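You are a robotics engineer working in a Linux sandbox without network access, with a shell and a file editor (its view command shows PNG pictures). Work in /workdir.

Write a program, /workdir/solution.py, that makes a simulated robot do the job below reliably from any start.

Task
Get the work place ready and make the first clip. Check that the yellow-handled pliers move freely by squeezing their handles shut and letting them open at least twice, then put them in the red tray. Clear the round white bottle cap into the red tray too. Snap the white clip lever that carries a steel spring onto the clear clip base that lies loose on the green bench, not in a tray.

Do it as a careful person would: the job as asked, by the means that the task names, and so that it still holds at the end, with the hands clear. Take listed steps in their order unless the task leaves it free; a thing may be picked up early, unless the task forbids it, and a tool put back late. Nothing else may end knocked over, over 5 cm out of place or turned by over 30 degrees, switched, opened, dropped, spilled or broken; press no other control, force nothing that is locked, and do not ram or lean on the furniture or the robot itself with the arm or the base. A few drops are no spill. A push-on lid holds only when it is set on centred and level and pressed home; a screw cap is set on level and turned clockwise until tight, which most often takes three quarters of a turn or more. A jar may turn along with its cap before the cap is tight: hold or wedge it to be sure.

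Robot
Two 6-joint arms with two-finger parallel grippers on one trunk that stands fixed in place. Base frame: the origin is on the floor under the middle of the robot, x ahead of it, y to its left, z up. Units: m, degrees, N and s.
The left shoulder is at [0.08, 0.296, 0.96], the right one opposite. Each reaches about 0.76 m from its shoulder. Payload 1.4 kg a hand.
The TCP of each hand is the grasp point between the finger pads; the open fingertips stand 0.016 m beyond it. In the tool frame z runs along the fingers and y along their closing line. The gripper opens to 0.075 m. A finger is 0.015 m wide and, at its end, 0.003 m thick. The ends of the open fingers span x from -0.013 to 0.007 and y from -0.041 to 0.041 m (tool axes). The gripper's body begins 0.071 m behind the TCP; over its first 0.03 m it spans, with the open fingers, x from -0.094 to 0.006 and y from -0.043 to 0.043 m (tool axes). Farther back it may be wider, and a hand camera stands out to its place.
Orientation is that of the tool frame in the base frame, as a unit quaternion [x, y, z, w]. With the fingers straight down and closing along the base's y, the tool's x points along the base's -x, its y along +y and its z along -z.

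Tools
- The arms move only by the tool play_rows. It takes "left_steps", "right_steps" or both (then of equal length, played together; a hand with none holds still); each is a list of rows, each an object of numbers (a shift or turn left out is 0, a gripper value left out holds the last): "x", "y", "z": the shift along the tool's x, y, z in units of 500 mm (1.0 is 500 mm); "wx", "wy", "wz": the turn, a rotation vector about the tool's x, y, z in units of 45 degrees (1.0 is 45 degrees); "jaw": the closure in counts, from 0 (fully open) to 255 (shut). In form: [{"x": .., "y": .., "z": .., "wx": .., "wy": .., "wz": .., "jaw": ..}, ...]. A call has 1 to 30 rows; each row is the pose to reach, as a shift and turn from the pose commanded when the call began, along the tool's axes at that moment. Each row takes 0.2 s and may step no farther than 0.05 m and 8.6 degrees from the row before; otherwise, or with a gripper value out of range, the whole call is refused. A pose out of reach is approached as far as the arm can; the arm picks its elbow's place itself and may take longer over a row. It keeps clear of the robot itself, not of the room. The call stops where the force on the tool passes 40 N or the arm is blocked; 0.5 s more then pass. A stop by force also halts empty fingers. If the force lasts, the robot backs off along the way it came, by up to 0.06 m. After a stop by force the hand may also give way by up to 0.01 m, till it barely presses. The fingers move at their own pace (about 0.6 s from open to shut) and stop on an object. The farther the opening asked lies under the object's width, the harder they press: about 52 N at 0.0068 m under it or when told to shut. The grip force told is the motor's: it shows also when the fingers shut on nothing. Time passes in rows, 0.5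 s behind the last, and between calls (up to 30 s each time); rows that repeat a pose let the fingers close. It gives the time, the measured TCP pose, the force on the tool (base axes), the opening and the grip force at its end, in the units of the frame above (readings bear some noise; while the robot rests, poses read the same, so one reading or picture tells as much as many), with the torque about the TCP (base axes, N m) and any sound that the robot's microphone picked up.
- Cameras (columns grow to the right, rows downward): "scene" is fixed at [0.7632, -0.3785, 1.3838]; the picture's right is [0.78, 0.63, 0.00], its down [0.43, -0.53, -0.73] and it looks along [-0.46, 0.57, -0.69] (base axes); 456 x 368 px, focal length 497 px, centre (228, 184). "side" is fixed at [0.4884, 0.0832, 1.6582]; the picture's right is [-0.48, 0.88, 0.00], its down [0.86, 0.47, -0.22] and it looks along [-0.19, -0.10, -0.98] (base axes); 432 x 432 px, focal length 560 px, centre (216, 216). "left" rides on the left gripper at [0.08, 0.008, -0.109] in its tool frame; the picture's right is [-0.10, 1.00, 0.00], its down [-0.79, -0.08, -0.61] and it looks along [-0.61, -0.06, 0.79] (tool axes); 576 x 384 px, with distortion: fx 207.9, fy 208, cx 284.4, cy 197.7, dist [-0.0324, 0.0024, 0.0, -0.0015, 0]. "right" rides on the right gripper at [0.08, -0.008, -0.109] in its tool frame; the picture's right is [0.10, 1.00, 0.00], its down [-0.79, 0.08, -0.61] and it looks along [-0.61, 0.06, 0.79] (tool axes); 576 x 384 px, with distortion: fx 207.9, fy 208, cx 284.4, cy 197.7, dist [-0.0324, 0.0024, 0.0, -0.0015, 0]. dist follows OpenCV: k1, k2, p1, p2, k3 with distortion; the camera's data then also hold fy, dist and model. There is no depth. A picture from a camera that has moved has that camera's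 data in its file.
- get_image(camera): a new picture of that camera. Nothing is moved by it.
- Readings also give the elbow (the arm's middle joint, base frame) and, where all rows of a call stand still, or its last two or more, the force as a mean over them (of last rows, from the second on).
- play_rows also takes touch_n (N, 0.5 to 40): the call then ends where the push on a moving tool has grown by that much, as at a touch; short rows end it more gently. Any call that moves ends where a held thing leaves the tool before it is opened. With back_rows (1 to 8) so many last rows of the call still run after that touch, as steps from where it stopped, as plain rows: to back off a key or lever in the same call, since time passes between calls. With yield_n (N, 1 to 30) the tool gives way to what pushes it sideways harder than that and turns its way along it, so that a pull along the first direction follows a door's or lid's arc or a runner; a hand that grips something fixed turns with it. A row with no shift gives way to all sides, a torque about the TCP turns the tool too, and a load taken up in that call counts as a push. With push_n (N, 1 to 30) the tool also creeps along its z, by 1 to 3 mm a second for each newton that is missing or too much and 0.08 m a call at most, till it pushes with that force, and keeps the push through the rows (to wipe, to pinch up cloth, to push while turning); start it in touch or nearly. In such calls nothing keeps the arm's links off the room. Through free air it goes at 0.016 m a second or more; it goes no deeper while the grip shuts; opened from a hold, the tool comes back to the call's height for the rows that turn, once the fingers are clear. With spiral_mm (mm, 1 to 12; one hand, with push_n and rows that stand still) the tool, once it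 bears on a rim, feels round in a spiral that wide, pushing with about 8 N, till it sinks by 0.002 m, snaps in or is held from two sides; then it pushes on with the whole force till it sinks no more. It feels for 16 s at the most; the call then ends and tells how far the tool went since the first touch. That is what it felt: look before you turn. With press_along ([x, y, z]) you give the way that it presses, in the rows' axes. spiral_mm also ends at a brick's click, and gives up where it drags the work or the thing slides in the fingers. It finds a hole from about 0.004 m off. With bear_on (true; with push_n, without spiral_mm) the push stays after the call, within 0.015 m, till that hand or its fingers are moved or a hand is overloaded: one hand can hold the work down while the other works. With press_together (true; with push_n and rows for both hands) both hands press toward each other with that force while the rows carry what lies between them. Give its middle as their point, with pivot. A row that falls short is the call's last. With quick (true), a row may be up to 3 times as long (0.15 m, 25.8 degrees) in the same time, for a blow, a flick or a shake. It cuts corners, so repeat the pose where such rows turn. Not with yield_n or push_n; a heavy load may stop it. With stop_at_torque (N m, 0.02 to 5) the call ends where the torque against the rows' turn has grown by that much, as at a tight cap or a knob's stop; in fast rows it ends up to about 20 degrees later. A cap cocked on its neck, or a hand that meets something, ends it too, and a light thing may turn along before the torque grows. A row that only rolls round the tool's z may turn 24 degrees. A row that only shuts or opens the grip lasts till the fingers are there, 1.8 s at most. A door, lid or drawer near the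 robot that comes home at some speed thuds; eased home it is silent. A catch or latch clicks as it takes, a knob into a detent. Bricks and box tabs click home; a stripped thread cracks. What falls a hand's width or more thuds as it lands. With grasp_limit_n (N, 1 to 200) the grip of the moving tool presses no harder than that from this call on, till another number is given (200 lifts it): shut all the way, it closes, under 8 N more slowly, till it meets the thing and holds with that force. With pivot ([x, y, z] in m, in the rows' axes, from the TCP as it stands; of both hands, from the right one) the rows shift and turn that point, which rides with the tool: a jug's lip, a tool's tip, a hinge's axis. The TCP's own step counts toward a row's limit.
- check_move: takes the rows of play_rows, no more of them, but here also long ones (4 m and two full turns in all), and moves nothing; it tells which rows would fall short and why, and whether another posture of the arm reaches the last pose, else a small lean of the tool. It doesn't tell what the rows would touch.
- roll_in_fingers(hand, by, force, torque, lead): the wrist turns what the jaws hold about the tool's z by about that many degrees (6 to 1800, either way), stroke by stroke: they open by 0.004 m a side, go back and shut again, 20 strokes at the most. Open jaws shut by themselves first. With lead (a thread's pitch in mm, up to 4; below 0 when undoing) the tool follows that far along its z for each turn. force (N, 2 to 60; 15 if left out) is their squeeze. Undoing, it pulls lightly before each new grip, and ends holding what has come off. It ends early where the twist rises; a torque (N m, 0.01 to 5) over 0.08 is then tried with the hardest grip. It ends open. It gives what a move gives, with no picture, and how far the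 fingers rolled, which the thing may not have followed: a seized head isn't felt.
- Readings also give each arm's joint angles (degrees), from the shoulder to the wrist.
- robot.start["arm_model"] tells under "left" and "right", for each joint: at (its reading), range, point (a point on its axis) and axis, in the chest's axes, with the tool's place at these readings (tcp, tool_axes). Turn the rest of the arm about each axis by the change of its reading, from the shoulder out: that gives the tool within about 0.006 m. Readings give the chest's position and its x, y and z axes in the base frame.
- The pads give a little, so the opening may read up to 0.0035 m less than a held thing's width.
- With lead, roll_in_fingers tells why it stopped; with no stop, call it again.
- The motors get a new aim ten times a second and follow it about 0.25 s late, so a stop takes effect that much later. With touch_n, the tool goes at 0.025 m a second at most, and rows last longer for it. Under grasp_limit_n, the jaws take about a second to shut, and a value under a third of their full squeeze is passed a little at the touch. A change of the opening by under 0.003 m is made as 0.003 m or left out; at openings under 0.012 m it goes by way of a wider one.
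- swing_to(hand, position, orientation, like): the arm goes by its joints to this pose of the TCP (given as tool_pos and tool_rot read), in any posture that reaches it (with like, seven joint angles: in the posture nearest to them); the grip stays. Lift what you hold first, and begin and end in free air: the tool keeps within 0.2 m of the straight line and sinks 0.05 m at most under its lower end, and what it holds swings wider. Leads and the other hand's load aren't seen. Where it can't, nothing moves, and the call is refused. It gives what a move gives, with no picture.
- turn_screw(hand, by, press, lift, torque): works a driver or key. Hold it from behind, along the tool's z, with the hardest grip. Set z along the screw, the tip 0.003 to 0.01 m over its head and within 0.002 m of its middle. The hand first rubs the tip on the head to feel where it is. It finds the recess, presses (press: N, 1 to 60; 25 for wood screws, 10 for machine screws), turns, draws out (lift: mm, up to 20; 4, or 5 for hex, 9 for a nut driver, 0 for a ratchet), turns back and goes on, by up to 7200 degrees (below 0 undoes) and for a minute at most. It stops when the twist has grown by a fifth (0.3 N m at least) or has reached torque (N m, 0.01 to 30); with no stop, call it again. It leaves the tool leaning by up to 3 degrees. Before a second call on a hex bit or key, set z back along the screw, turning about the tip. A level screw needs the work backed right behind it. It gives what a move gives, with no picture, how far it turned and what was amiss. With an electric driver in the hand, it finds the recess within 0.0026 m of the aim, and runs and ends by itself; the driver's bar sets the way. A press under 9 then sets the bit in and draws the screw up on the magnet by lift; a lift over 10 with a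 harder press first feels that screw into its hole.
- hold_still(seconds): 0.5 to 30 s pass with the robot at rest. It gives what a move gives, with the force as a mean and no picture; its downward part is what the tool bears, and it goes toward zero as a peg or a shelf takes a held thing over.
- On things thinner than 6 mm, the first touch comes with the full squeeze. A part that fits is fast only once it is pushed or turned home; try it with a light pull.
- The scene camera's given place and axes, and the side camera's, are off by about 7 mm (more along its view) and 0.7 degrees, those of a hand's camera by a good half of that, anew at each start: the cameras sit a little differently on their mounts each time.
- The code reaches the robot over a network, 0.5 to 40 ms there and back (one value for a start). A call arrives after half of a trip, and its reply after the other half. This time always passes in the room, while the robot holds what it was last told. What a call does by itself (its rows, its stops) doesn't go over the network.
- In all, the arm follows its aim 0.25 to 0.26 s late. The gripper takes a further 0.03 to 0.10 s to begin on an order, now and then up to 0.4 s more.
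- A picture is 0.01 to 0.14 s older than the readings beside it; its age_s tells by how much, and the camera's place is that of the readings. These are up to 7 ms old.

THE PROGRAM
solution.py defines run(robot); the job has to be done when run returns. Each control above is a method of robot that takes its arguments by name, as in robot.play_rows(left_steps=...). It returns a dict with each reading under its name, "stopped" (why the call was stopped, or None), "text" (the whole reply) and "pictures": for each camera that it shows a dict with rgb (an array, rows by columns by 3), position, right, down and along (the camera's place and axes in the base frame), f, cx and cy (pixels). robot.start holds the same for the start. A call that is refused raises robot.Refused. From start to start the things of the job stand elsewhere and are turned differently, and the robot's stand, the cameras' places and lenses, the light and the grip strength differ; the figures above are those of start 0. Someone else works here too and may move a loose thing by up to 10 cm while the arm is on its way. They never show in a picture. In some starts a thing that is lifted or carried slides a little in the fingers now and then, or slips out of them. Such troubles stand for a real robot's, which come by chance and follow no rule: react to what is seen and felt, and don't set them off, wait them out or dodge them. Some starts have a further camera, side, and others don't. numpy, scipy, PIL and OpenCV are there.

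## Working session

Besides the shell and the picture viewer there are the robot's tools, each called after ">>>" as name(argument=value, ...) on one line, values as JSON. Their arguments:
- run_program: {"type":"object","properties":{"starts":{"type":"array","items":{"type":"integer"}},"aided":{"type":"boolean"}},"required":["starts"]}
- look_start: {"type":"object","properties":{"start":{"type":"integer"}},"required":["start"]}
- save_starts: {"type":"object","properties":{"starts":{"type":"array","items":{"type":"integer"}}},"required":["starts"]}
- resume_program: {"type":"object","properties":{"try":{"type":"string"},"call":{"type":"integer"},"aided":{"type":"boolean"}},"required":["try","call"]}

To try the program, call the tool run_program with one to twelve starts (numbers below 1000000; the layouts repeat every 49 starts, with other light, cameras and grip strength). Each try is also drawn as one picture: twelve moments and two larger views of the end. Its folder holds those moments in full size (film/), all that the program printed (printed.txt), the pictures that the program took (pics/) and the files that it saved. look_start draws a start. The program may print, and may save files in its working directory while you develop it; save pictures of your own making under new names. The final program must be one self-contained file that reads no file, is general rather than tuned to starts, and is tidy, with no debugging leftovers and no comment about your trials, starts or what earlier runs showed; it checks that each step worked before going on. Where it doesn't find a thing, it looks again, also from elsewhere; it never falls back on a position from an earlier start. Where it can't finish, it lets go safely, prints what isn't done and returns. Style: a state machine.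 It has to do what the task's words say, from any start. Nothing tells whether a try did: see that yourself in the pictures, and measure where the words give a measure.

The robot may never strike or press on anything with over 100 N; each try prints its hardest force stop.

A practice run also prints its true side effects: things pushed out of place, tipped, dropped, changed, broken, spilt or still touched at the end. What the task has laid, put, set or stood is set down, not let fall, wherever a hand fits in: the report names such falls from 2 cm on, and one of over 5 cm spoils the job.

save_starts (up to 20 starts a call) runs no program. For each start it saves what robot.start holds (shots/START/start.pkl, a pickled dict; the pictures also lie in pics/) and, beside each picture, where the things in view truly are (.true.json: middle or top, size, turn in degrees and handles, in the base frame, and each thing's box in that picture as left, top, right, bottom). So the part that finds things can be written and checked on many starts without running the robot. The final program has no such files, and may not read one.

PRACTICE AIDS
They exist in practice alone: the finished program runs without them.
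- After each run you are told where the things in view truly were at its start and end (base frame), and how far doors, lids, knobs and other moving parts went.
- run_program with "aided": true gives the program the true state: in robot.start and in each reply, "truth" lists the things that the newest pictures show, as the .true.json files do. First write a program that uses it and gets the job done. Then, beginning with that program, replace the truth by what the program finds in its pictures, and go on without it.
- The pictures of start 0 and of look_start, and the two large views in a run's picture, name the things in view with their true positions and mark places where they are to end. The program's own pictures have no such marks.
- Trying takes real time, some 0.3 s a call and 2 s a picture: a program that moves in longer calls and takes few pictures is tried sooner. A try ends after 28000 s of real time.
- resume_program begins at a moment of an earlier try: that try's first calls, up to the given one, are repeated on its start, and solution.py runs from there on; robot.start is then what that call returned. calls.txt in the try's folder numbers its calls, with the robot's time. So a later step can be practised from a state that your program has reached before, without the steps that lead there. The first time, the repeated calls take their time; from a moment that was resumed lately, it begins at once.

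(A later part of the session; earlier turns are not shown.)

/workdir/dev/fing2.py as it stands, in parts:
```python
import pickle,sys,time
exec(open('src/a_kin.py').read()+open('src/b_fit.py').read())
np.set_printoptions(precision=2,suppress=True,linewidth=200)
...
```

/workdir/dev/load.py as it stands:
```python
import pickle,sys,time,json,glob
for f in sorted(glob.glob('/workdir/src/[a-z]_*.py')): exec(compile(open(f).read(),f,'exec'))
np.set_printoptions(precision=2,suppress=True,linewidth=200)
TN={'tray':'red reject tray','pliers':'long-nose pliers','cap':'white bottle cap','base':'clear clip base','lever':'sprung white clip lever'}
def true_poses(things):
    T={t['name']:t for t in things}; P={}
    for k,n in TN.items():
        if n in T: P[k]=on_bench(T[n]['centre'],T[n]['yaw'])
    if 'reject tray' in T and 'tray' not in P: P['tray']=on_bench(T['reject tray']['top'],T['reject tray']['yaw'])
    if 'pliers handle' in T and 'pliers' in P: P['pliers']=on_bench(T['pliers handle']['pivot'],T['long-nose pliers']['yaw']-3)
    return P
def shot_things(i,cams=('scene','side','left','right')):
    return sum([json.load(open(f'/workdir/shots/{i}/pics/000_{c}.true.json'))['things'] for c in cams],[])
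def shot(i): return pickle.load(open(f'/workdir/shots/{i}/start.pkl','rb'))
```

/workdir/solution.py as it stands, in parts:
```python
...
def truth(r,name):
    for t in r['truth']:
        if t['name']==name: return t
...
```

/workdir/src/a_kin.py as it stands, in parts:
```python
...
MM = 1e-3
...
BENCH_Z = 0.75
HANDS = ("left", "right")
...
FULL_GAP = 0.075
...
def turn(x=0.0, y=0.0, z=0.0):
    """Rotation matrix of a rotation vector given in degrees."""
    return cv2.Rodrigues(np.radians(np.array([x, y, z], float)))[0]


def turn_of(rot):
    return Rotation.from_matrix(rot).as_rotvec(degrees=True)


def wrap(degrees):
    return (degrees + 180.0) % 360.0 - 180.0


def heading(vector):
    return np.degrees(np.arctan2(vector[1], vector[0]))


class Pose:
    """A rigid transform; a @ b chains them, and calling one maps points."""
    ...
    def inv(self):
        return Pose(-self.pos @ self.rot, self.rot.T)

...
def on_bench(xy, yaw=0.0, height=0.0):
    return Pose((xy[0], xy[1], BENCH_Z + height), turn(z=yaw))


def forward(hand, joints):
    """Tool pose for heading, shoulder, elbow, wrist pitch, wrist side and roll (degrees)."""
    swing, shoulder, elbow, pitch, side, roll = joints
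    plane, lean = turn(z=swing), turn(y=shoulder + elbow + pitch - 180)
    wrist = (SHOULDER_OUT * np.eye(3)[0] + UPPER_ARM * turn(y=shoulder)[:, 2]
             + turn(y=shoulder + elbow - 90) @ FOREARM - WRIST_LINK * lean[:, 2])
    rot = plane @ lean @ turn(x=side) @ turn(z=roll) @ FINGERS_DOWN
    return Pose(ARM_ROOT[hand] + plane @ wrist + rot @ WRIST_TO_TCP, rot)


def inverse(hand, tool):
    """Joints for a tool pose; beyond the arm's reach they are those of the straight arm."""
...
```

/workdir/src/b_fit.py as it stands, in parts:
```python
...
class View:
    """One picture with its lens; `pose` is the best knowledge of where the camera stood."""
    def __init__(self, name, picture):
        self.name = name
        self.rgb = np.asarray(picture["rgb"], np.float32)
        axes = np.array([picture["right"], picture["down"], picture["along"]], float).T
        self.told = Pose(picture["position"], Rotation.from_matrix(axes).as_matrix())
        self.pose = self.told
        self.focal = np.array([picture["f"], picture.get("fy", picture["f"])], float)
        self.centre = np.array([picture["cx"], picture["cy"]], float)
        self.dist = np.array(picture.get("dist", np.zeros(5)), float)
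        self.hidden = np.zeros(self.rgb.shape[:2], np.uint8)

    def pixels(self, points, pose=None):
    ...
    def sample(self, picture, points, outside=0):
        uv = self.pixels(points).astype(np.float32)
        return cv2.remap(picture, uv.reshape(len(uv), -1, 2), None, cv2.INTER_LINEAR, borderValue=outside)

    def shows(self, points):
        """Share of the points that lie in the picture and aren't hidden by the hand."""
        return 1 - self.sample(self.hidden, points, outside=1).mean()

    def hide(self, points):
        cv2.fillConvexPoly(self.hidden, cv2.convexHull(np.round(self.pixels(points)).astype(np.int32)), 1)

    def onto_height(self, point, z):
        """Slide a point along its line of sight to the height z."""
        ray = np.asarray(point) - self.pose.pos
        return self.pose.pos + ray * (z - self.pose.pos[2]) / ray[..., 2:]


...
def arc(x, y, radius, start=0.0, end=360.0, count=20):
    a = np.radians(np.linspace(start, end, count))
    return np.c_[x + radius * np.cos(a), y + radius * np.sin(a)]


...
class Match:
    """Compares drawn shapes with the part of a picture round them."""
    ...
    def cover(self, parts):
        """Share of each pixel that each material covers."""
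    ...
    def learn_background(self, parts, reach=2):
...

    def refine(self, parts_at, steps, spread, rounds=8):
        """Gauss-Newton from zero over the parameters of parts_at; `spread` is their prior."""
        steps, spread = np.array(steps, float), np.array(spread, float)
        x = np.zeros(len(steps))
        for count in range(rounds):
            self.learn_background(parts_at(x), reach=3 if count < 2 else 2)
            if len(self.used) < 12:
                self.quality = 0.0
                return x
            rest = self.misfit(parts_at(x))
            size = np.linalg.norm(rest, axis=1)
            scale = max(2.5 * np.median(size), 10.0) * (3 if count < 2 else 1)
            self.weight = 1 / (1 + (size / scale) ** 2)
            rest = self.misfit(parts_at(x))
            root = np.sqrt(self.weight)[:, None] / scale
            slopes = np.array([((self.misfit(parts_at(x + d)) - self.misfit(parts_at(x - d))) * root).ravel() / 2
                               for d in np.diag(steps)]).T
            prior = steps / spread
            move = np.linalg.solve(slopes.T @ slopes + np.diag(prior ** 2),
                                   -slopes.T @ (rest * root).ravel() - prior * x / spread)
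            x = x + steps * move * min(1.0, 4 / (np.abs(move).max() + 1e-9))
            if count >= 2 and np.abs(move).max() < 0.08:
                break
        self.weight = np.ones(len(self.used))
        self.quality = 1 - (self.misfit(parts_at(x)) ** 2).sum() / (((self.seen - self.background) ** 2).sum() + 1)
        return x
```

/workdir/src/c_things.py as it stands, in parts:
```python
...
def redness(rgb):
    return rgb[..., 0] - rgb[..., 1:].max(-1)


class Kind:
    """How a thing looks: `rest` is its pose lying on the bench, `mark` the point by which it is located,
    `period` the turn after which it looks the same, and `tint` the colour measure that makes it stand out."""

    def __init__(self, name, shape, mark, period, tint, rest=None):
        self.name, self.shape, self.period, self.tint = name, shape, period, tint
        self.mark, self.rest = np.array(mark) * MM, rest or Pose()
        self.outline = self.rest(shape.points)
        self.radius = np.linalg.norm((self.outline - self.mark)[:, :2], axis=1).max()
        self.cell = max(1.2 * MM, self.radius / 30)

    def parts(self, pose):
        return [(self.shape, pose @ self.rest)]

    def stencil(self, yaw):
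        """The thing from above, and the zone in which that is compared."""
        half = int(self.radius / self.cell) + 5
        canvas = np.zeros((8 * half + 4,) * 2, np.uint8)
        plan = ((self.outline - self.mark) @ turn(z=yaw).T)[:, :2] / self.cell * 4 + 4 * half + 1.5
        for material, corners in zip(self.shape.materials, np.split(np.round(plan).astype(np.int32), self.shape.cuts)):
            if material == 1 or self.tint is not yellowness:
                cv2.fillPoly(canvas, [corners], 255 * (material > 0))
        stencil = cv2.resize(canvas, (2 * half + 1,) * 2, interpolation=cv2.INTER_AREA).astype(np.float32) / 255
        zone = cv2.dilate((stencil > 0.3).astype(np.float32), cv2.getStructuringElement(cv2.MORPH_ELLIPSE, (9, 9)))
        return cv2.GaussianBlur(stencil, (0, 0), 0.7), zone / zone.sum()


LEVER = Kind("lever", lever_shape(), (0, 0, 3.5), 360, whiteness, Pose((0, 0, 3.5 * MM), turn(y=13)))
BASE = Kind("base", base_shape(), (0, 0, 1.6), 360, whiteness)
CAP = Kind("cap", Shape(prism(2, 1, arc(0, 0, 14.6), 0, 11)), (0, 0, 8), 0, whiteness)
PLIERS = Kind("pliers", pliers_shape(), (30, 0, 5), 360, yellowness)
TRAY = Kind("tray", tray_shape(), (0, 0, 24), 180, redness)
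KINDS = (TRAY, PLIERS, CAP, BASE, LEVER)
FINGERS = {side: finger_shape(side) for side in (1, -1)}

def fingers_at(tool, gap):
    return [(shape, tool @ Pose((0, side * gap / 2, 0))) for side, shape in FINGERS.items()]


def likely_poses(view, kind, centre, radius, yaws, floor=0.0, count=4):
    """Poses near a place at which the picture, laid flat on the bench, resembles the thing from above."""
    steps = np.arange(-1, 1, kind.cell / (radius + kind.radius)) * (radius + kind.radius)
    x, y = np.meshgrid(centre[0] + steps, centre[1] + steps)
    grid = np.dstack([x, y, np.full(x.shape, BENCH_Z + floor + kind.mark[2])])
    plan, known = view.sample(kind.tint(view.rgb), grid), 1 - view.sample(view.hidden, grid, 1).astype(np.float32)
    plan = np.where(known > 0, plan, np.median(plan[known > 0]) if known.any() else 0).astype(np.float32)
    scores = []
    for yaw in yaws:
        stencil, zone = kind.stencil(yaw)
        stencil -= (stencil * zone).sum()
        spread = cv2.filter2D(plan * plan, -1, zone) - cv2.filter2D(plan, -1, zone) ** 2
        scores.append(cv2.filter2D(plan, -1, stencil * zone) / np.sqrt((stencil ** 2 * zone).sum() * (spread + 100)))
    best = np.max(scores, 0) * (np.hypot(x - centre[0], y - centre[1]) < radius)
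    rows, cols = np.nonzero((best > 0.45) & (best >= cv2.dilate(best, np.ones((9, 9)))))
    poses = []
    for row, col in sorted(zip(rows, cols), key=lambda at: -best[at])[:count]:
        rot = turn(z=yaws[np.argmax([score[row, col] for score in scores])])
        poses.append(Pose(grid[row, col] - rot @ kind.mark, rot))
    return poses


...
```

```bash
cd /workdir; python3 - <<'E'
s=open('src/c_things.py').read()
s=s[:s.index("def likely_poses")]
s=s.replace('''class Kind:''','''def is_bench(rgb):
    red, green, blue = np.moveaxis(rgb, -1, 0)
    return (green - red > 0.05 * green + 3) & (blue - green < 0.3 * (green - red) + 4)


def is_red(rgb):
    return redness(rgb) > 0.25 * rgb[..., 0] + 5


class Kind:''')
s+='''def likely_poses(view, kind, centre, radius, yaws, ground):
    """Poses near a place at which the picture, laid flat on the bench, resembles the thing from above."""
    steps = np.arange(-radius - kind.radius, radius + kind.radius, kind.cell)
    x, y = np.meshgrid(centre[0] + steps, centre[1] + steps)
    grid = np.dstack([x, y, np.full(x.shape, BENCH_Z + kind.mark[2])])
    known = view.sample(view.hidden, grid, outside=1) == 0
    if not known.any():
        return []
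    rgb = view.sample(view.rgb, grid)
    plan = kind.tint(rgb)
    plan[~known] = np.median(plan[known])
    scores = []
    for yaw in yaws:
        stencil, zone = kind.stencil(yaw)
        stencil -= (stencil * zone).sum()
        spread = cv2.filter2D(plan * plan, -1, zone) - cv2.filter2D(plan, -1, zone) ** 2
        scores.append(cv2.filter2D(plan, -1, stencil * zone) / np.sqrt((stencil ** 2 * zone).sum() * (spread + 100)))
    ring = cv2.circle(np.zeros_like(zone), (len(zone) // 2,) * 2, len(zone) // 2 - 1, 1, 2)
    on_ground = cv2.filter2D(np.float32(ground(rgb) | ~known), -1, ring / ring.sum()) > 0.35
    best = np.max(scores, 0) * on_ground * (np.hypot(x - centre[0], y - centre[1]) < radius)
    rows, cols = np.nonzero((best > max(0.45, best.max() - 0.15)) & (best >= cv2.dilate(best, np.ones((9, 9)))))
    poses = []
    for row, col in sorted(zip(rows, cols), key=lambda at: -best[at])[:3]:
        rot = turn(z=yaws[np.argmax([score[row, col] for score in scores])])
        poses.append(Pose(grid[row, col] - rot @ kind.mark, rot))
    return poses


class Sighting:
    """A thing's shape fitted to a picture, starting from a pose near the right one."""

    def __init__(self, view, kind, guess):
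        self.view, self.kind = view, kind
        mark = guess(kind.mark)
        ray = mark - view.pose.pos
        pixel = np.linalg.norm(ray) / view.focal[0]
        self.size = kind.radius / pixel
        match = Match(view, kind.parts(guess), margin=9)

        def pose_at(x):
            match.blur = 0.3 + 0.25 * np.exp(x[4])
            rot = turn(z=x[2] * bool(kind.period)) @ guess.rot
            return Pose(mark + pixel * np.array([x[0], x[1], 0]) + ray * x[3] - rot @ kind.mark, rot)

        self.pose = pose_at(match.refine(lambda x: kind.parts(pose_at(x)),
                                         steps=[0.3, 0.3, 20 / self.size, 0.3 / self.size, 0.3],
                                         spread=[10, 10, 20, 0.002 if kind is TRAY else 0.02, 1]))
        self.likeness = match.likeness(kind.parts(self.pose), kind.tint, first_only=kind is PLIERS)
        self.quality = match.quality
        self.shown = view.shows(self.pose(kind.outline))
        self.measure = self.measure_of(view.pose, self.pose)

    def measure_of(self, camera, pose):
        """Column and row of the thing, the direction of its axis in the picture and the log of its range."""
        mark = pose(self.kind.mark)
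        middle, ahead = self.view.pixels([mark, mark + 0.01 * pose.rot[:, 0]], camera)
        return np.r_[middle, heading(ahead - middle), np.log(np.linalg.norm(mark - camera.pos))]


def best_sighting(view, kind, centre, radius, yaws=None, ground=is_bench):
    """The best fit of a thing near a place, unless it is poor or another white thing fits there better."""
    def best_fit(what, at, within, turns):
        turns = np.arange(0, what.period or 1, 15) if turns is None else turns
        fits = [Sighting(view, what, pose) for pose in likely_poses(view, what, at, within, turns, ground)]
        return sorted((fit for fit in fits if fit.shown > 0.7), key=lambda fit: -fit.likeness)

    for fit in best_fit(kind, centre, radius, yaws):
        if fit.likeness < GOOD_LIKENESS:
            break
        rivals = [other for other in KINDS if other is not kind and other.tint is kind.tint and yaws is None]
        if all(rival.likeness < fit.likeness for other in rivals
               for rival in best_fit(other, fit.pose(kind.mark), 0.008, None)):
            return fit
    return None
'''
s=s.replace("FINGERS = {","GOOD_LIKENESS = 0.8\nFINGERS = {")
open('src/c_things.py','w').write(s)
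s=open('src/b_fit.py').read()
s+='''
    def likeness(self, parts, tint, first_only=False):
        """Correlation between the drawn silhouette (or its first material) and a colour measure."""
        self.learn_background(parts, reach=3)
        if len(self.used) < 12:
            return 0.0
        drawn, seen = self.cover(parts)[self.used, :1 if first_only else None].sum(1), tint(self.seen)
        return np.cov(drawn, seen)[0, 1] / np.sqrt((drawn.var() + 1e-3) * (seen.var() + 100))
'''
s=s.replace("spread, rounds=8)","spread, rounds=10)")
open('src/b_fit.py','w').write(s)
E
cat > src/d_map.py <<'E'

# ---------------------------------------------------------------- what is known of arms, cameras and things

WORK_CENTRE, WORK_RADIUS = (0.48, 0.0), 0.34
PLAY = np.array([0.12, 0.12, 0.12, 0.15, 0.15, 0.15])


def gravity_load(joints):
    """Rough torque of the arm's weight on each joint, about 1 where it is greatest."""
    _, shoulder, elbow, pitch, side, _ = np.radians(joints)
    hand = 0.26 * np.sin(shoulder + elbow + pitch)
    forearm = hand + 0.6 * np.sin(shoulder + elbow - 0.24)
    return np.array([0, forearm + 0.74 * np.sin(shoulder), forearm, hand, -0.2 * np.sin(side), 0])


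class Estimate:
    """A Kalman filter over the errors of the arms and cameras and the places of the things on the bench."""

    def __init__(self):
        self.slots, self.x, self.cov = {}, np.zeros(0), np.zeros((0, 0))
        for hand in HANDS:
            self.reset((hand, "zero"), [2, 2, 2, 3, 3, 4])
            self.reset((hand, "sag"), [0.1, 1, 1, 1, 1, 0.1])
            self.reset((hand, "play"), PLAY)
            self.reset((hand, "root"), [6 * MM] * 3)
            self.reset((hand, "camera"), [4 * MM] * 3 + [0.4] * 3)
        for camera in ("scene", "side"):
            self.reset((camera, "camera"), [9 * MM] * 3 + [0.8] * 3)

    def __getitem__(self, key):
        return self.x[self.slots[key]]

    def reset(self, key, spread, value=0.0):
        if key not in self.slots:
            self.slots[key] = np.arange(len(spread)) + len(self.x)
            self.x, self.cov = np.pad(self.x, (0, len(spread))), np.pad(self.cov, (0, len(spread)))
        at = self.slots[key]
        self.x[at], self.cov[at], self.cov[:, at] = value, 0, 0
        self.cov[at, at] = np.square(spread)

    def fade(self, hand, kept):
        """An arm that has moved keeps only a part of the play that was seen in it."""
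        at = self.slots[hand, "play"]
        self.x[at] *= kept
        self.cov[at] *= kept
        self.cov[:, at] *= kept
        self.cov[at, at] += (1 - kept ** 2) * PLAY ** 2

    def slopes(self, owners, function):
        value = function()
        slopes = np.zeros((len(value), len(self.x)))
        for index in np.concatenate([at for key, at in self.slots.items() if key[0] in owners]):
            self.x[index] += 1e-5
            slopes[:, index] = (function() - value) / 1e-5
            self.x[index] -= 1e-5
        return value, slopes

    def update(self, owners, residual, noise, gate=5.0):
        """Take in a measurement; returns False, and changes nothing, if it is too far from what is expected."""
        before = self.x.copy()
        for _ in range(3):
            value, slopes = self.slopes(owners, residual)
            surprise = value - slopes @ (self.x - before)
            spread = slopes @ self.cov @ slopes.T + np.diag(np.square(noise))
            gain = np.linalg.solve(spread, slopes @ self.cov).T
            self.x = before - gain @ surprise
        if surprise @ np.linalg.solve(spread, surprise) > gate ** 2:
            self.x = before
            return False
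        self.cov -= gain @ spread @ gain.T
        return True

    def bend(self, hand, joints):
        return self[hand, "zero"] + self[hand, "play"] + self[hand, "sag"] * gravity_load(joints)

    def tool(self, hand, joints):
        """Where the tool truly is at these joint readings."""
        return forward(hand, joints + self.bend(hand, joints)).moved(self[hand, "root"])

    def joints_for(self, hand, tool):
        """The joint readings at which the tool is truly at this pose."""
        joints = inverse(hand, tool.moved(-self[hand, "root"]))
        return joints - self.bend(hand, joints - self.bend(hand, joints))

    def lens(self, view):
        """A camera on its mount; the mount of a fixed camera is the room."""
        error = self[view.name, "camera"]
        return Pose(view.mount.pos + error[:3], turn(*error[3:]) @ view.mount.rot)

    def camera(self, view):
        return self.tool(view.name, view.joints) @ self.lens(view) if view.name in HANDS else self.lens(view)

    def knows(self, kind):
        return (kind, "place") in self.slots

    def place(self, kind):
        x, y, yaw = self[kind, "place"]
        return on_bench((x, y), yaw)

    def forget(self, kind):
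        self.slots.pop((kind, "place"), None)

    def expect(self, kind, pose, spread=0.05):
        self.reset((kind, "place"), [spread, spread, 1000 * spread], [*pose.pos[:2], pose.yaw])

    def doubt(self, view, kind):
        """How far (m) from its expected place a thing may show in this view."""
        mark = lambda: self.camera(view).inv()(self.place(kind)(kind.mark))
        _, slopes = self.slopes((view.name, kind), mark)
        return np.sqrt(np.trace(slopes @ self.cov @ slopes.T))

    def take_sighting(self, sighting):
        view, kind = sighting.view, sighting.kind

        def residual():
            rest = sighting.measure_of(self.camera(view), self.place(kind)) - sighting.measure
            return np.r_[rest[:2], wrap(rest[2] * 360 / kind.period) * kind.period / 360 if kind.period else 0, rest[3]]

        off = np.linalg.norm(residual()[:2])
        pixel = 0.3 + 0.01 * sighting.size + 0.02 * off + 3 * (1 - sighting.shown)
        ranged = kind in (LEVER, BASE) and sighting.shown > 0.95
        noise = [pixel, pixel, 0.5 + 60 * pixel / sighting.size, 0.005 + 0.3 / sighting.size if ranged else 10]
        return self.update((view.name, kind), residual, noise)

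    def take_fingertips(self, view):
        """Learn where a hand's camera sits from where its open fingers show."""
        tips = np.array([[6, 1000 * view.gap / 2 + 2, 14], [6, -1000 * view.gap / 2 - 2, 14]]) * MM
        own = View(view.name, view.picture)
        own.pose = self.lens(view)
        window = own.pixels(np.vstack([tips * [1, 1.4, 1], tips * [1, 1.3, -0.6]]))
        match = Match(own, fingers_at(Pose(), view.gap), margin=22, window=window)
        drawn = match.cover(fingers_at(Pose(), view.gap)).sum(1).reshape(match.rgb.shape[:2])[16:-16, 16:-16]
        corner = cv2.minMaxLoc(cv2.matchTemplate(-np.log(match.rgb.max(2) + 20), drawn, cv2.TM_CCOEFF_NORMED))[3]
        shift = (np.array(corner) - 16) / own.focal * np.linalg.norm(own.pose.pos - tips.mean(0))

        def tool_at(x):
            return Pose(own.pose.rot @ (x + [*shift, 0]))

        match = Match(own, fingers_at(tool_at(np.zeros(3)), view.gap), margin=7, window=window + np.array(corner) - 16)
        tool = tool_at(match.refine(lambda x: fingers_at(tool_at(x), view.gap), [2e-4, 2e-4, 5e-4], [0.01] * 3))
        seen = own.pixels(tool(tips))
        return match.quality > 0.9 and self.update(
            (view.name,), lambda: (own.pixels(tips, self.lens(view)) - seen).ravel(), [0.4, 0.8] * 2, gate=4.0)


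class Eyes:
    """Takes pictures and keeps the estimate in step with them."""

    def __init__(self, robot, estimate):
        self.robot, self.estimate = robot, estimate
        self.fixed = [name for name in ("scene", "side") if name in robot.start["pictures"]]
        self.mounts = {hand: read_pose(robot.start, hand).inv() @ View(hand, robot.start["pictures"][hand]).told
                       for hand in HANDS}
        self.last_joints = {hand: np.zeros(6) for hand in HANDS}
        self.views = []

    def view(self, name, gap=FULL_GAP, picture=None):
        view = View(name, picture or self.robot.get_image(camera=name)["pictures"][name])
        view.mount = self.mounts.get(name, view.told)
        if name in HANDS:
            view.gap, view.joints = gap, inverse(name, view.told @ view.mount.inv())
            moved = np.abs(view.joints - self.last_joints[name]).max()
            self.estimate.fade(name, np.exp(-np.sqrt(moved / 15)))
            self.last_joints[name] = view.joints
            if gap > 0.07:
                self.estimate.take_fingertips(view)
            view.pose = self.estimate.lens(view)
            for shape, pose in fingers_at(Pose(), gap):
                for corners in np.split(pose(shape.points), shape.cuts):
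                    view.hide(corners)
            view.hidden[int(view.pixels([0.006, 0, -0.03])[1]):] = 1
            view.hidden = cv2.dilate(view.hidden, np.ones((5, 5), np.uint8))
        view.pose = self.estimate.camera(view)
        return view

    def track(self, view, kind):
        """See a thing where it is expected, and learn from that."""
        place = self.estimate.place(kind)
        if view.shows(place(kind.outline)) < 0.7:
            return None
        radius = 0.006 + 2.5 * self.estimate.doubt(view, kind)
        yaws = place.yaw + np.array([-10, 0, 10]) if kind.period else [0]
        return self.learn(best_sighting(view, kind, place(kind.mark), radius, yaws))

    def search(self, view, kind):
        """Look for a thing on the whole work place, wherever it was before."""
        sighting = best_sighting(view, kind, WORK_CENTRE, WORK_RADIUS)
        if sighting:
            self.estimate.expect(kind, sighting.pose)
        return self.learn(sighting)

    def learn(self, sighting):
        if sighting is None or not self.estimate.take_sighting(sighting):
            return None
        sighting.view.pose = self.estimate.camera(sighting.view)
        return sighting

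    def scan(self, view, kinds=KINDS):
        """Track the known ones among these things, then search for the others; returns those that were seen."""
        known = [kind for kind in kinds if self.estimate.knows(kind)]
        seen = [kind for kind in known if self.track(view, kind)]
        return seen + [kind for kind in kinds if kind not in known and self.search(view, kind)]
E
python3 - <<'E'
s=open('/workdir/src/b_fit.py').read()
s=s.replace("        self.name = name\n","        self.name, self.picture = name, picture\n")
open('/workdir/src/b_fit.py','w').write(s)
s=open('/workdir/src/a_kin.py').read()
s=s.replace('''def forward(''','''def read_pose(reply, hand):
    return Pose(reply[hand + "_tool_pos"], Rotation.from_quat(reply[hand + "_tool_rot"]).as_matrix())


def forward(''')
open('/workdir/src/a_kin.py','w').write(s)
E
cat > dev/ekf1.py <<'E'
exec(open('/workdir/dev/load.py').read())
class R: pass
L=pickle.load(open(f'runs/{sys.argv[1]}/log.pkl','rb'))
rb=R(); rb.start=L[0][2]
E=Estimate(); eyes=Eyes(rb,E)
old=E.take_sighting
def ts(s):
    r=s.measure_of(E.camera(s.view),E.place(s.kind))-s.measure; ok=old(s)
    print('  %s[%.1f %.1f %.1f %.1f%%|%.2f]%s'%(s.kind.name,r[0],r[1],wrap(r[2]) if s.kind.period else 0,r[3]*100,s.likeness,'' if ok else ' REJ'),end=''); return ok
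E.take_sighting=ts
t=time.time()
for c in ('scene','side','left','right'):
    print(c,end=''); eyes.scan(eyes.view(c,picture=rb.start['pictures'][c])); print(' t %.1f'%(time.time()-t))
for n,k,r in L[1:]:
    if 'left_tool_pos' in r: last=r
    if n=='get_image':
        c=k['camera']; print(c,end=''); eyes.scan(eyes.view(c,last.get(c+'_finger_gap'),r['pictures'][c])); print(' t %.1f'%(time.time()-t),E[c,'camera'][:3]*1000)
for k in E.slots:
    if k[0]!='right': print(getattr(k[0],'name',k[0]),k[1],E[k]*(1000 if k[1] in('root','place') else 1),np.sqrt(np.diag(E.cov))[E.slots[k]]*(1000 if k[1] in('root','place') else 1))
T=true_poses(shot_things(int(sys.argv[1].split('start')[1])))
for k in KINDS: print(k.name,(E.place(k).pos-T[k.name].pos)*1000,wrap(E.place(k).yaw-T[k.name].yaw))
E
python3 dev/ekf1.py 005_start3
```

```text
scene  tray[-0.1 -3.5 -0.2 -0.8%|0.90]  pliers[0.8 -9.4 -0.1 -1.6%|0.90]  cap[-1.2 -13.7 0.0 -3.7%|0.90]  base[1.5 -7.6 -0.2 -2.2%|0.85]  lever[0.5 -3.8 -0.2 -0.7%|0.96] t 4.7
side  tray[-1.8 7.8 -1.1 -1.0%|0.96]  pliers[0.0 0.6 -1.3 -1.4%|0.91]  cap[-0.5 -0.6 0.0 -3.5%|0.98]  lever[-0.4 0.6 -1.3 -0.9%|0.96] t 5.2
left  pliers[9.0 -2.0 7.2 1.1%|0.93]  lever[-2.1 -0.1 1.9 0.6%|0.98] t 5.5
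right  pliers[3.8 14.4 0.4 -0.6%|0.93]  lever[-0.0 0.7 -4.4 2.2%|0.92] t 5.9
left  tray[-7.8 -0.5 0.5 -1.3%|0.88]  pliers[-1.7 3.7 0.2 -3.0%|0.87]  cap[3.7 0.9 0.0 -1.8%|0.85] t 6.6 [-3.01  2.56 -1.57]
left  pliers[4.3 1.2 -14.4 -2.4%|0.82] REJ  lever[0.2 4.1 0.7 -0.7%|0.94] t 7.0 [-3.33  2.59 -1.84]
left  pliers[-1.3 -0.2 -0.7 -1.3%|0.92]  lever[-0.8 1.2 0.9 -0.3%|0.93] t 7.4 [-3.22  2.84 -1.78]
left  tray[4.0 -2.2 1.1 -1.3%|0.87] t 7.7 [-3.09  2.62 -1.8 ]
left  tray[0.7 -2.6 0.0 -1.2%|0.82]  pliers[1.2 -1.2 0.5 -2.1%|0.91] t 8.3 [-3.26  2.61 -1.97]
left  tray[1.9 -1.5 0.1 -1.6%|0.90]  pliers[0.6 0.5 0.7 -3.2%|0.91]  cap[-1.0 -0.5 0.0 -4.0%|0.83] t 9.0 [-3.26  2.64 -2.02]
left  tray[1.5 0.5 0.3 -0.4%|0.82]  lever[-0.5 0.6 0.3 1.6%|0.83] t 9.5 [-3.21  2.68 -2.  ]
left  tray[-3.7 -1.2 0.3 -1.7%|0.80]  pliers[-0.8 0.6 -0.8 0.2%|0.92]  lever[-0.3 -0.3 0.6 0.1%|0.96] t 10.2 [-3.35  2.69 -2.12]
left  pliers[-3.3 -0.1 -0.7 -0.8%|0.91]  lever[-0.5 0.5 -0.3 -0.2%|0.96] t 10.6 [-3.46  2.79 -2.17]
left  tray[1.6 0.4 0.2 -1.2%|0.84]  lever[0.1 -0.7 -0.7 -0.1%|0.96] t 11.2 [-3.48  2.69 -2.16]
left  pliers[0.6 -1.1 -0.4 -0.4%|0.91]  lever[0.0 -0.2 -0.2 0.1%|0.93] t 11.6 [-3.58  2.61 -2.26]
left  lever[-0.6 -1.7 -0.2 -1.3%|0.97] t 11.8 [-3.65  2.53 -2.34]
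left  pliers[-1.3 -1.8 0.3 -1.2%|0.90] t 12.1 [-3.67  2.57 -2.36]
left  tray[0.1 -0.7 -0.1 -1.3%|0.88]  pliers[-1.3 -0.7 -1.1 -1.1%|0.92]  cap[-0.3 0.3 0.0 -3.4%|0.83] t 12.8 [-3.69  2.64 -2.36]
left  pliers[-0.5 -2.7 1.1 -5.1%|0.94]  lever[-0.9 0.4 -1.9 -0.7%|0.92] t 13.5 [-3.72  2.67 -2.41]
left  pliers[1.1 0.8 -1.5 0.7%|0.91] t 13.8 [-3.74  2.6  -2.45]
left  pliers[0.2 -1.0 1.4 -5.6%|0.96]  lever[-0.5 0.8 0.1 -0.5%|0.97] t 14.3 [-3.77  2.59 -2.48]
left  lever[0.5 -0.0 0.2 -0.1%|0.97] t 14.6 [-3.77  2.58 -2.48]
left  tray[0.4 0.8 0.0 -0.9%|0.92]  cap[0.3 0.3 0.0 -4.0%|0.82]  lever[0.6 -0.2 0.2 0.1%|0.93] t 15.2 [-3.73  2.59 -2.45]
left  tray[-1.6 -0.3 -0.3 -1.4%|0.91]  cap[-0.1 0.2 0.0 -3.6%|0.84]  lever[0.6 -0.1 0.4 -0.6%|0.96] t 15.8 [-3.73  2.56 -2.46]
left  lever[-0.4 -1.3 0.5 -0.0%|0.95] t 16.1 [-3.7   2.55 -2.45]
left  lever[0.5 -0.3 -0.0 0.3%|0.96] t 16.3 [-3.7   2.55 -2.45]
left  pliers[0.7 0.6 -0.2 0.5%|0.93]  lever[-0.8 0.3 0.4 0.5%|0.97] t 16.6 [-3.67  2.55 -2.44]
left  pliers[0.2 -2.5 0.7 -1.8%|0.90]  lever[-0.1 -0.2 -0.0 -1.5%|0.92] t 17.1 [-3.66  2.56 -2.41]
left  tray[-0.6 -1.7 -0.0 -1.4%|0.92]  pliers[0.3 -0.1 0.8 -3.8%|0.90]  cap[-1.2 -0.6 0.0 -3.8%|0.85] t 17.8 [-3.59  2.6  -2.37]
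left  tray[-2.5 0.1 -0.3 -1.4%|0.89] t 18.2 [-3.62  2.59 -2.39]
left  tray[-2.7 0.0 -0.3 -1.5%|0.87]  pliers[-1.8 -1.4 -0.5 -1.0%|0.91]  lever[0.1 -0.2 -0.9 1.1%|0.83] t 19.0 [-3.67  2.64 -2.42]
left  tray[-1.0 0.3 -0.3 -0.5%|0.86]  cap[-0.7 0.7 0.0 -3.0%|0.86] t 19.3 [-3.58  2.64 -2.36]
left  tray[1.5 -0.4 -0.4 -1.2%|0.86]  pliers[0.4 -1.0 0.7 -2.7%|0.91]  cap[1.2 -0.4 0.0 -4.0%|0.85]  lever[-0.0 -0.7 0.1 -1.1%|0.93] t 20.1 [-3.64  2.56 -2.42]
left  tray[3.1 -2.6 0.9 -2.4%|0.90]  cap[-0.6 -0.3 0.0 -5.5%|0.88]  lever[0.9 0.0 -0.2 -0.9%|0.95] t 21.0 [-3.67  2.41 -2.48]
left  tray[1.8 3.0 -0.2 -1.6%|0.84] t 21.7 [-3.69  2.41 -2.48]
left  tray[-1.1 -0.2 0.3 -0.8%|0.84] t 22.1 [-3.7   2.4  -2.49]
left  tray[-0.9 -0.7 0.2 -0.6%|0.86]  pliers[-0.6 -0.8 1.3 -4.8%|0.96]  cap[-0.6 0.5 0.0 -3.3%|0.82]  lever[-0.1 0.3 0.1 -0.2%|0.97] t 22.7 [-3.71  2.44 -2.5 ]
left  lever[0.5 -0.4 -0.4 -0.8%|0.97] t 22.9 [-3.73  2.43 -2.52]
left  tray[0.6 0.9 -0.2 -0.3%|0.91]  pliers[0.5 1.4 1.5 -8.2%|0.91]  cap[-0.2 0.7 0.0 -3.0%|0.91]  lever[-0.7 -0.0 -0.2 -1.5%|0.90] t 23.5 [-3.69  2.43 -2.52]
left  tray[1.4 -0.7 0.4 -1.3%|0.90]  cap[0.6 0.1 0.0 -4.5%|0.82] t 24.0 [-3.68  2.41 -2.53]
left zero [-0.9  -0.8   0.17  2.3   2.79 -6.06] [0.48 0.77 0.62 0.44 0.21 0.17]
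left sag [ 0.    0.62  0.38  1.36 -0.48  0.  ] [0.1  0.39 0.77 0.81 0.81 0.1 ]
left play [ 0.1  -0.   -0.    0.    0.09  0.01] [0.08 0.1  0.1  0.13 0.13 0.15]
left root [ 6.4  -2.47 -3.32] [4.83 5.08 2.82]
left camera [-0.    0.   -0.   -0.16  0.34 -0.1 ] [0.   0.   0.   0.11 0.16 0.11]
scene camera [-0.01  0.    0.01  0.44  0.82  0.01] [0.01 0.01 0.01 0.53 0.49 0.44]
side camera [-0.   -0.    0.01  0.01  0.34  0.14] [0.01 0.01 0.   0.49 0.49 0.48]
tray place [  486.18   -22.68 40383.91] [  5.05   5.14 639.02]
pliers place [    335.93     171.6  -111485.47] [  4.81   4.91 579.5 ]
cap place [570.76 -95.45   0.  ] [    5.28     5.43 50000.  ]
base place [  659.56    79.07 58468.33] [   4.88    5.71 6764.19]
lever place [    409.5      165.08 -134979.94] [  4.79   5.01 692.23]
tray [-4.82  3.32  0.  ] -179.6160908576195
pliers [-7.07  5.6   0.  ] 0.5145340757540282
cap [-5.24  3.55  0.  ] 50.0
base [240.56  22.07   0.  ] -98.53167171788019
lever [-6.5   4.08  0.  ] 0.020057047205483514
```

```bash
cd /workdir; python3 - <<'E'
s=open('src/c_things.py').read()
s=s.replace("arc(0, 0, 14.6)","arc(0, 0, 14.15)").replace("0.002 if kind is TRAY else 0.02","0.002 if kind in (TRAY, PLIERS) else 0.02")
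s=s.replace(", kind.tint, first_only=kind is PLIERS)",", kind.tint)")
s=s.replace("ring / ring.sum()) > 0.35","ring / ring.sum()) > 0.5")
s=s.replace("blue - green < 0.3 * (green - red) + 4)","blue - green < 0.3 * (green - red) + 0.03 * green)")
open('src/c_things.py','w').write(s)
s=open('src/b_fit.py').read()
s=s[:s.index("    def likeness")]+'''    def likeness(self, parts, tint):
        """Correlation of a colour measure with the drawing, whose first material has to stand out in it."""
        self.learn_background(parts, reach=3)
        if len(self.used) < 12:
            return 0.0
        cover, seen = self.cover(parts)[self.used], tint(self.seen)
        drawn = np.c_[cover[:, 0], cover[:, 1:].sum(1), np.ones(len(seen))]
        levels = np.linalg.lstsq(drawn, seen, rcond=None)[0]
        levels[1] = np.clip(levels[1], 0, levels[0])
        return np.sign(levels[0]) * np.cov(drawn @ levels, seen)[0, 1] / np.sqrt(
            ((drawn @ levels).var() + 1e-3) * (seen.var() + 100))
'''
open('src/b_fit.py','w').write(s)
s=open('src/d_map.py').read()
s=s.replace('''            self.estimate.expect(kind, sighting.pose)
''','''            mark = sighting.pose(kind.mark)
            self.estimate.expect(kind, sighting.pose.moved(view.onto_height(mark, BENCH_Z + kind.mark[2]) - mark))
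''')
open('src/d_map.py','w').write(s)
E
cat > src/e_arm.py <<'E'

# ---------------------------------------------------------------- moving an arm

PARKED = {"left": np.array([0, 10, 90, 80, 0, 0.0]), "right": np.array([-10, 10, 90, 80, 0, 0.0])}
FRICTION_LAG = np.array([0.2, 0.75, 0.4, 0.4, 0.35, 0.35])
FINGERTIP = np.array([0.0, 0.0, TIP_Z])


def hand_at(tip, facing, lean=0.0, bank=0.0):
    """Tool pose with its fingertips at `tip` and its camera toward `facing`, leant that way and banked aside."""
    rot = turn(z=facing) @ turn(y=lean) @ turn(x=180 + bank)
    return Pose(np.asarray(tip) - rot @ FINGERTIP, rot)


def between(start, end, share):
    return Pose(start.pos + share * (end.pos - start.pos), turn(*share * turn_of(end.rot @ start.rot.T)) @ start.rot)


def apart(one, other):
    """Distance (m) and turn (degrees) between two poses."""
    return np.linalg.norm(one.pos - other.pos), np.linalg.norm(turn_of(one.rot @ other.rot.T))


class Arm:
    """Moves one arm to true poses, allowing for its joints' errors and friction."""

    def __init__(self, hand, robot, estimate):
        self.hand, self.robot, self.estimate = hand, robot, estimate
        self.read(robot.start)
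        self.command = self.joints

    def read(self, reply):
        self.reply = reply
        self.joints = inverse(self.hand, read_pose(reply, self.hand))
        self.gap = reply[self.hand + "_finger_gap"]
        self.force = np.array(reply[self.hand + "_ft_force"])

    @property
    def tool(self):
        return self.estimate.tool(self.hand, self.joints)

    def play(self, path, gap=None, **options):
        """Run through joint commands, one to a row; returns False if the arm was stopped on the way."""
        for first in range(0, len(path), 30):
            origin, rows = forward(self.hand, self.command).inv(), []
            for joints in path[first:first + 30]:
                step = origin @ forward(self.hand, joints)
                rows.append(dict(zip(("x", "y", "z", "wx", "wy", "wz"), map(float, [*step.pos / 0.5, *turn_of(step.rot) / 45]))))
                if gap is not None:
                    rows[-1]["jaw"] = int(round(255 * np.clip(1 - gap / FULL_GAP, 0, 1)))
            self.read(self.robot.play_rows(**{self.hand + "_steps": rows}, **options))
            cut_short = bool(self.reply["stopped"]) or "out of reach" in self.reply["text"]
            self.command = self.joints if cut_short or "push_n" in options else path[first:first + 30][-1]
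            if cut_short:
                return False
        return True

    def follow(self, waypoints, pace=0.04, **options):
        """Pass through joint readings, each joint commanded ahead by its friction."""
        path, reached, command = [], self.joints, self.command
        for joints in waypoints:
            goal = joints + FRICTION_LAG * np.tanh((joints - reached) / 0.1)
            probes = [forward(self.hand, command + (goal - command) * share) for share in np.linspace(0, 1, 9)]
            count = int(8 * np.max(np.array([apart(a, b) for a, b in zip(probes, probes[1:])]) / [pace, 7.5])) + 1
            path += [command + (goal - command) * (row + 1) / count for row in range(count)]
            reached, command = joints, goal
        return self.play(path, **options)

    def line(self, start, end, spacing=0.02):
        count = int(np.max(np.array(apart(start, end)) / [spacing, 7])) + 1
        return [self.estimate.joints_for(self.hand, between(start, end, (row + 1) / count)) for row in range(count)]

    def glide(self, tool, spacing=0.02, **options):
        return self.follow(self.line(self.tool, tool, spacing), **options)

    def settle(self, tool, within, tries=12):
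        """Nudge the joints till the fingertips are within (sideways, upward) of a pose."""
        goal = self.estimate.joints_for(self.hand, tool)
        for _ in range(tries):
            miss = tool(FINGERTIP) - self.tool(FINGERTIP)
            if np.hypot(*miss[:2]) < within[0] and abs(miss[2]) < within[1] and apart(tool, self.tool)[1] < 1:
                return True
            error, lead = goal - self.joints, self.command - self.joints
            way = np.sign(error) * (np.abs(error) > 0.03)
            push = way * np.maximum(way * lead, 0.7 * FRICTION_LAG) + way * np.maximum(np.abs(error), 0.06)
            if not self.follow_raw(self.joints + np.where(way, push, 0.5 * lead)):
                return False
        return False

    def follow_raw(self, command):
        return self.play([command])

    def grip(self, gap, rows=1, **options):
        self.play([self.command] * rows, gap=gap, **options)
        return self.gap
E
cat > dev/rec.py <<'E'

import pickle, time
np.set_printoptions(precision=2,suppress=True,linewidth=200)
class Rec:
    """records all calls"""
    def __init__(s,robot):
        s.r=robot; s.start=robot.start; s.Refused=robot.Refused; s.log=[('start',{},robot.start)]; s.truth={}; s.note(robot.start)
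    def note(s,r):
        for t in r.get('truth',[]): s.truth[t['name']]=t
    def __getattr__(s,n):
        def f(**k):
            r=getattr(s.r,n)(**k); s.log.append((n,k,r)); s.note(r)
            snd=[l for l in r.get('text','').split('\n') if 'sound' in l.lower() or 'microph' in l.lower() or 'out of reach' in l]
            if r.get('stopped') or snd: print('   [call %d]'%(len(s.log)-1),r.get('stopped'),snd)
            return r
        return f
    def save(s): pickle.dump(s.log,open('log.pkl','wb'))
    def tp(s,n):
        t=s.truth[{'tray':'red reject tray','pliers':'long-nose pliers','cap':'white bottle cap','base':'clear clip base','lever':'sprung white clip lever'}[n]]
        return np.array(t['centre'])*1000,t['yaw'],t['tilt']
def chatty(E):
    old=E.take_sighting
    def ts(s):
        r=s.measure_of(E.camera(s.view),E.place(s.kind))-s.measure; ok=old(s)
        print('      %s:%s[%.1f %.1f %.1f %.1f%%|%.2f]%s'%(s.view.name,s.kind.name,r[0],r[1],wrap(r[2]) if s.kind.period else 0,r[3]*100,s.likeness,'' if ok else ' REJ')); return ok
    E.take_sighting=ts
E
cat > dev/s1.py <<'E'
def run(robot):
    rb=Rec(robot); E=Estimate(); eyes=Eyes(rb,E); chatty(E)
    L,R=Arm('left',rb,E),Arm('right',rb,E)
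    def look(kinds=KINDS): v=eyes.view('left',L.gap); return eyes.scan(v,kinds)
    def rep(g,tag=''): print(tag,'miss',(L.tool(FINGERTIP)-g(FINGERTIP))*1000,'tip',(L.tool(FINGERTIP)-[0,0,.75])*1000,'F',L.force,'gap %.1f'%(L.gap*1000),'call',len(rb.log)-1)
    try:
        for c in eyes.fixed[::-1]+['left']: eyes.scan(eyes.view(c,picture=rb.start['pictures'][c]))
        R.follow([PARKED['right']])
        for tip,f in (((.46,.05,.88),130),((.42,.12,.85),225)):
            L.follow([E.joints_for('left',hand_at(tip,f))]); look()
        def grasp(h): P=E.place(LEVER); return hand_at(P([.003,0,h]),P.yaw,13)
        L.glide(grasp(.05),gap=.032); look()
        g=grasp(.015); L.glide(g); rep(g); look([LEVER])
        g=grasp(.008); L.glide(g); rep(g); print(L.settle(g,(.0007,.002))); rep(g); look([LEVER])
        g=grasp(-.012); L.glide(g,spacing=.002,touch_n=3); rep(g,'touch'); print(L.reply['text'])
        rb.get_image(camera='left'); print(rb.tp('lever'))
        L.grip(0,rows=3); rep(g,'shut'); rb.get_image(camera='left'); print(rb.tp('lever'))
        g=L.tool.moved([0,0,.015]); L.glide(g,spacing=.003); rep(g,'lift'); rb.get_image(camera='left'); print(rb.tp('lever'))
        rb.get_image(camera='scene')
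    finally:
        rb.save()
E
cat > dev/mk.sh <<'E'
cd /workdir; cat src/[a-z]_*.py dev/rec.py "$@" > solution.py
E
sh dev/mk.sh dev/s1.py; python3 dev/ekf1.py 006_start3 | cut -c1-220 | head -24
```

```text
scene  tray[-0.0 -0.0 0.0 -1.5%|0.96]  pliers[0.0 -0.0 -0.0 -0.2%|0.89]  cap[0.0 0.0 0.0 -3.2%|0.99]  base[-0.0 0.0 -0.0 2.2%|0.82]  lever[0.0 0.0 -0.0 -2.4%|0.97] t 5.3
side  tray[-1.2 13.5 0.7 -0.9%|0.96]  pliers[-1.0 1.7 -1.5 -0.3%|0.93]  cap[-0.4 -0.9 0.0 -0.7%|0.99]  base[-0.4 1.0 -0.8 1.5%|0.91]  lever[-0.1 0.2 -1.5 -1.1%|0.97] t 5.9
left  pliers[8.2 0.6 6.8 0.1%|0.94]  lever[-2.2 -0.3 1.7 1.3%|0.98] t 6.2
right  pliers[2.3 16.2 0.4 3.8%|0.90]  lever[-0.2 0.4 -4.8 1.0%|0.93] t 6.5
left  tray[7.3 6.2 -0.3 3.8%|0.82]  base[0.2 21.8 -3.2 3.1%|0.93] t 7.1 [-3.28  2.57 -1.63]
left  tray[0.5 -1.8 0.5 -1.8%|0.82]  base[1.0 0.1 -1.7 -2.9%|0.94] t 7.7 [-3.31  2.79 -1.87]
left  tray[1.3 -3.0 0.1 -1.8%|0.89]  pliers[2.0 0.1 -0.1 -1.0%|0.87]  cap[-1.7 -1.0 0.0 -1.0%|0.98]  base[1.0 -1.0 -0.7 -1.7%|0.95] t 9.0 [-3.18  2.86 -1.82]
left  base[0.5 5.5 0.1 -0.8%|0.95] t 9.4 [-3.1   2.54 -1.8 ]
left  pliers[0.4 -1.6 0.2 -0.9%|0.93]  base[-0.7 -2.0 -0.9 -0.9%|0.95]  lever[-0.4 -0.0 0.4 -0.9%|0.95] t 10.1 [-3.25  2.55 -1.82]
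left  pliers[3.9 -1.1 0.5 -1.6%|0.87]  base[1.7 1.0 0.3 -0.8%|0.94] t 10.6 [-3.24  2.38 -1.86]
left zero [-0.27 -0.28  0.62  1.95  2.64 -6.5 ] [0.52 1.12 1.04 0.85 0.42 0.39]
left sag [ 0.    0.19  0.31  0.24 -0.65  0.  ] [0.1  0.65 0.86 0.93 0.95 0.1 ]
left play [-0.06 -0.03 -0.07 -0.1  -0.05 -0.04] [0.1  0.11 0.1  0.13 0.14 0.14]
left root [ 7.01 -3.8  -0.21] [4.91 5.12 3.83]
left camera [-0.    0.   -0.   -0.18  0.06 -0.06] [0.   0.   0.   0.27 0.33 0.24]
scene camera [-0.01  0.01  0.01  0.6   0.91 -0.06] [0.01 0.01 0.01 0.51 0.47 0.45]
side camera [-0.    0.    0.01  0.11  0.31  0.15] [0.01 0.01 0.01 0.5  0.5  0.48]
tray place [  487.26   -20.29 40251.7 ] [   5.11    5.37 1161.4 ]
pliers place [    336.27     174.51 -111231.06] [  5.01   5.44 967.9 ]
cap place [572.07 -93.18   0.  ] [    5.26     5.57 50000.  ]
base place [   414.7      62.3  157899.74] [  4.97   5.32 873.35]
lever place [    410.51     167.49 -135355.87] [   4.92    5.55 2080.79]
tray [-3.74  5.71  0.  ] -179.74830437825472
pliers [-6.73  8.51  0.  ] 0.7689422111481861
```

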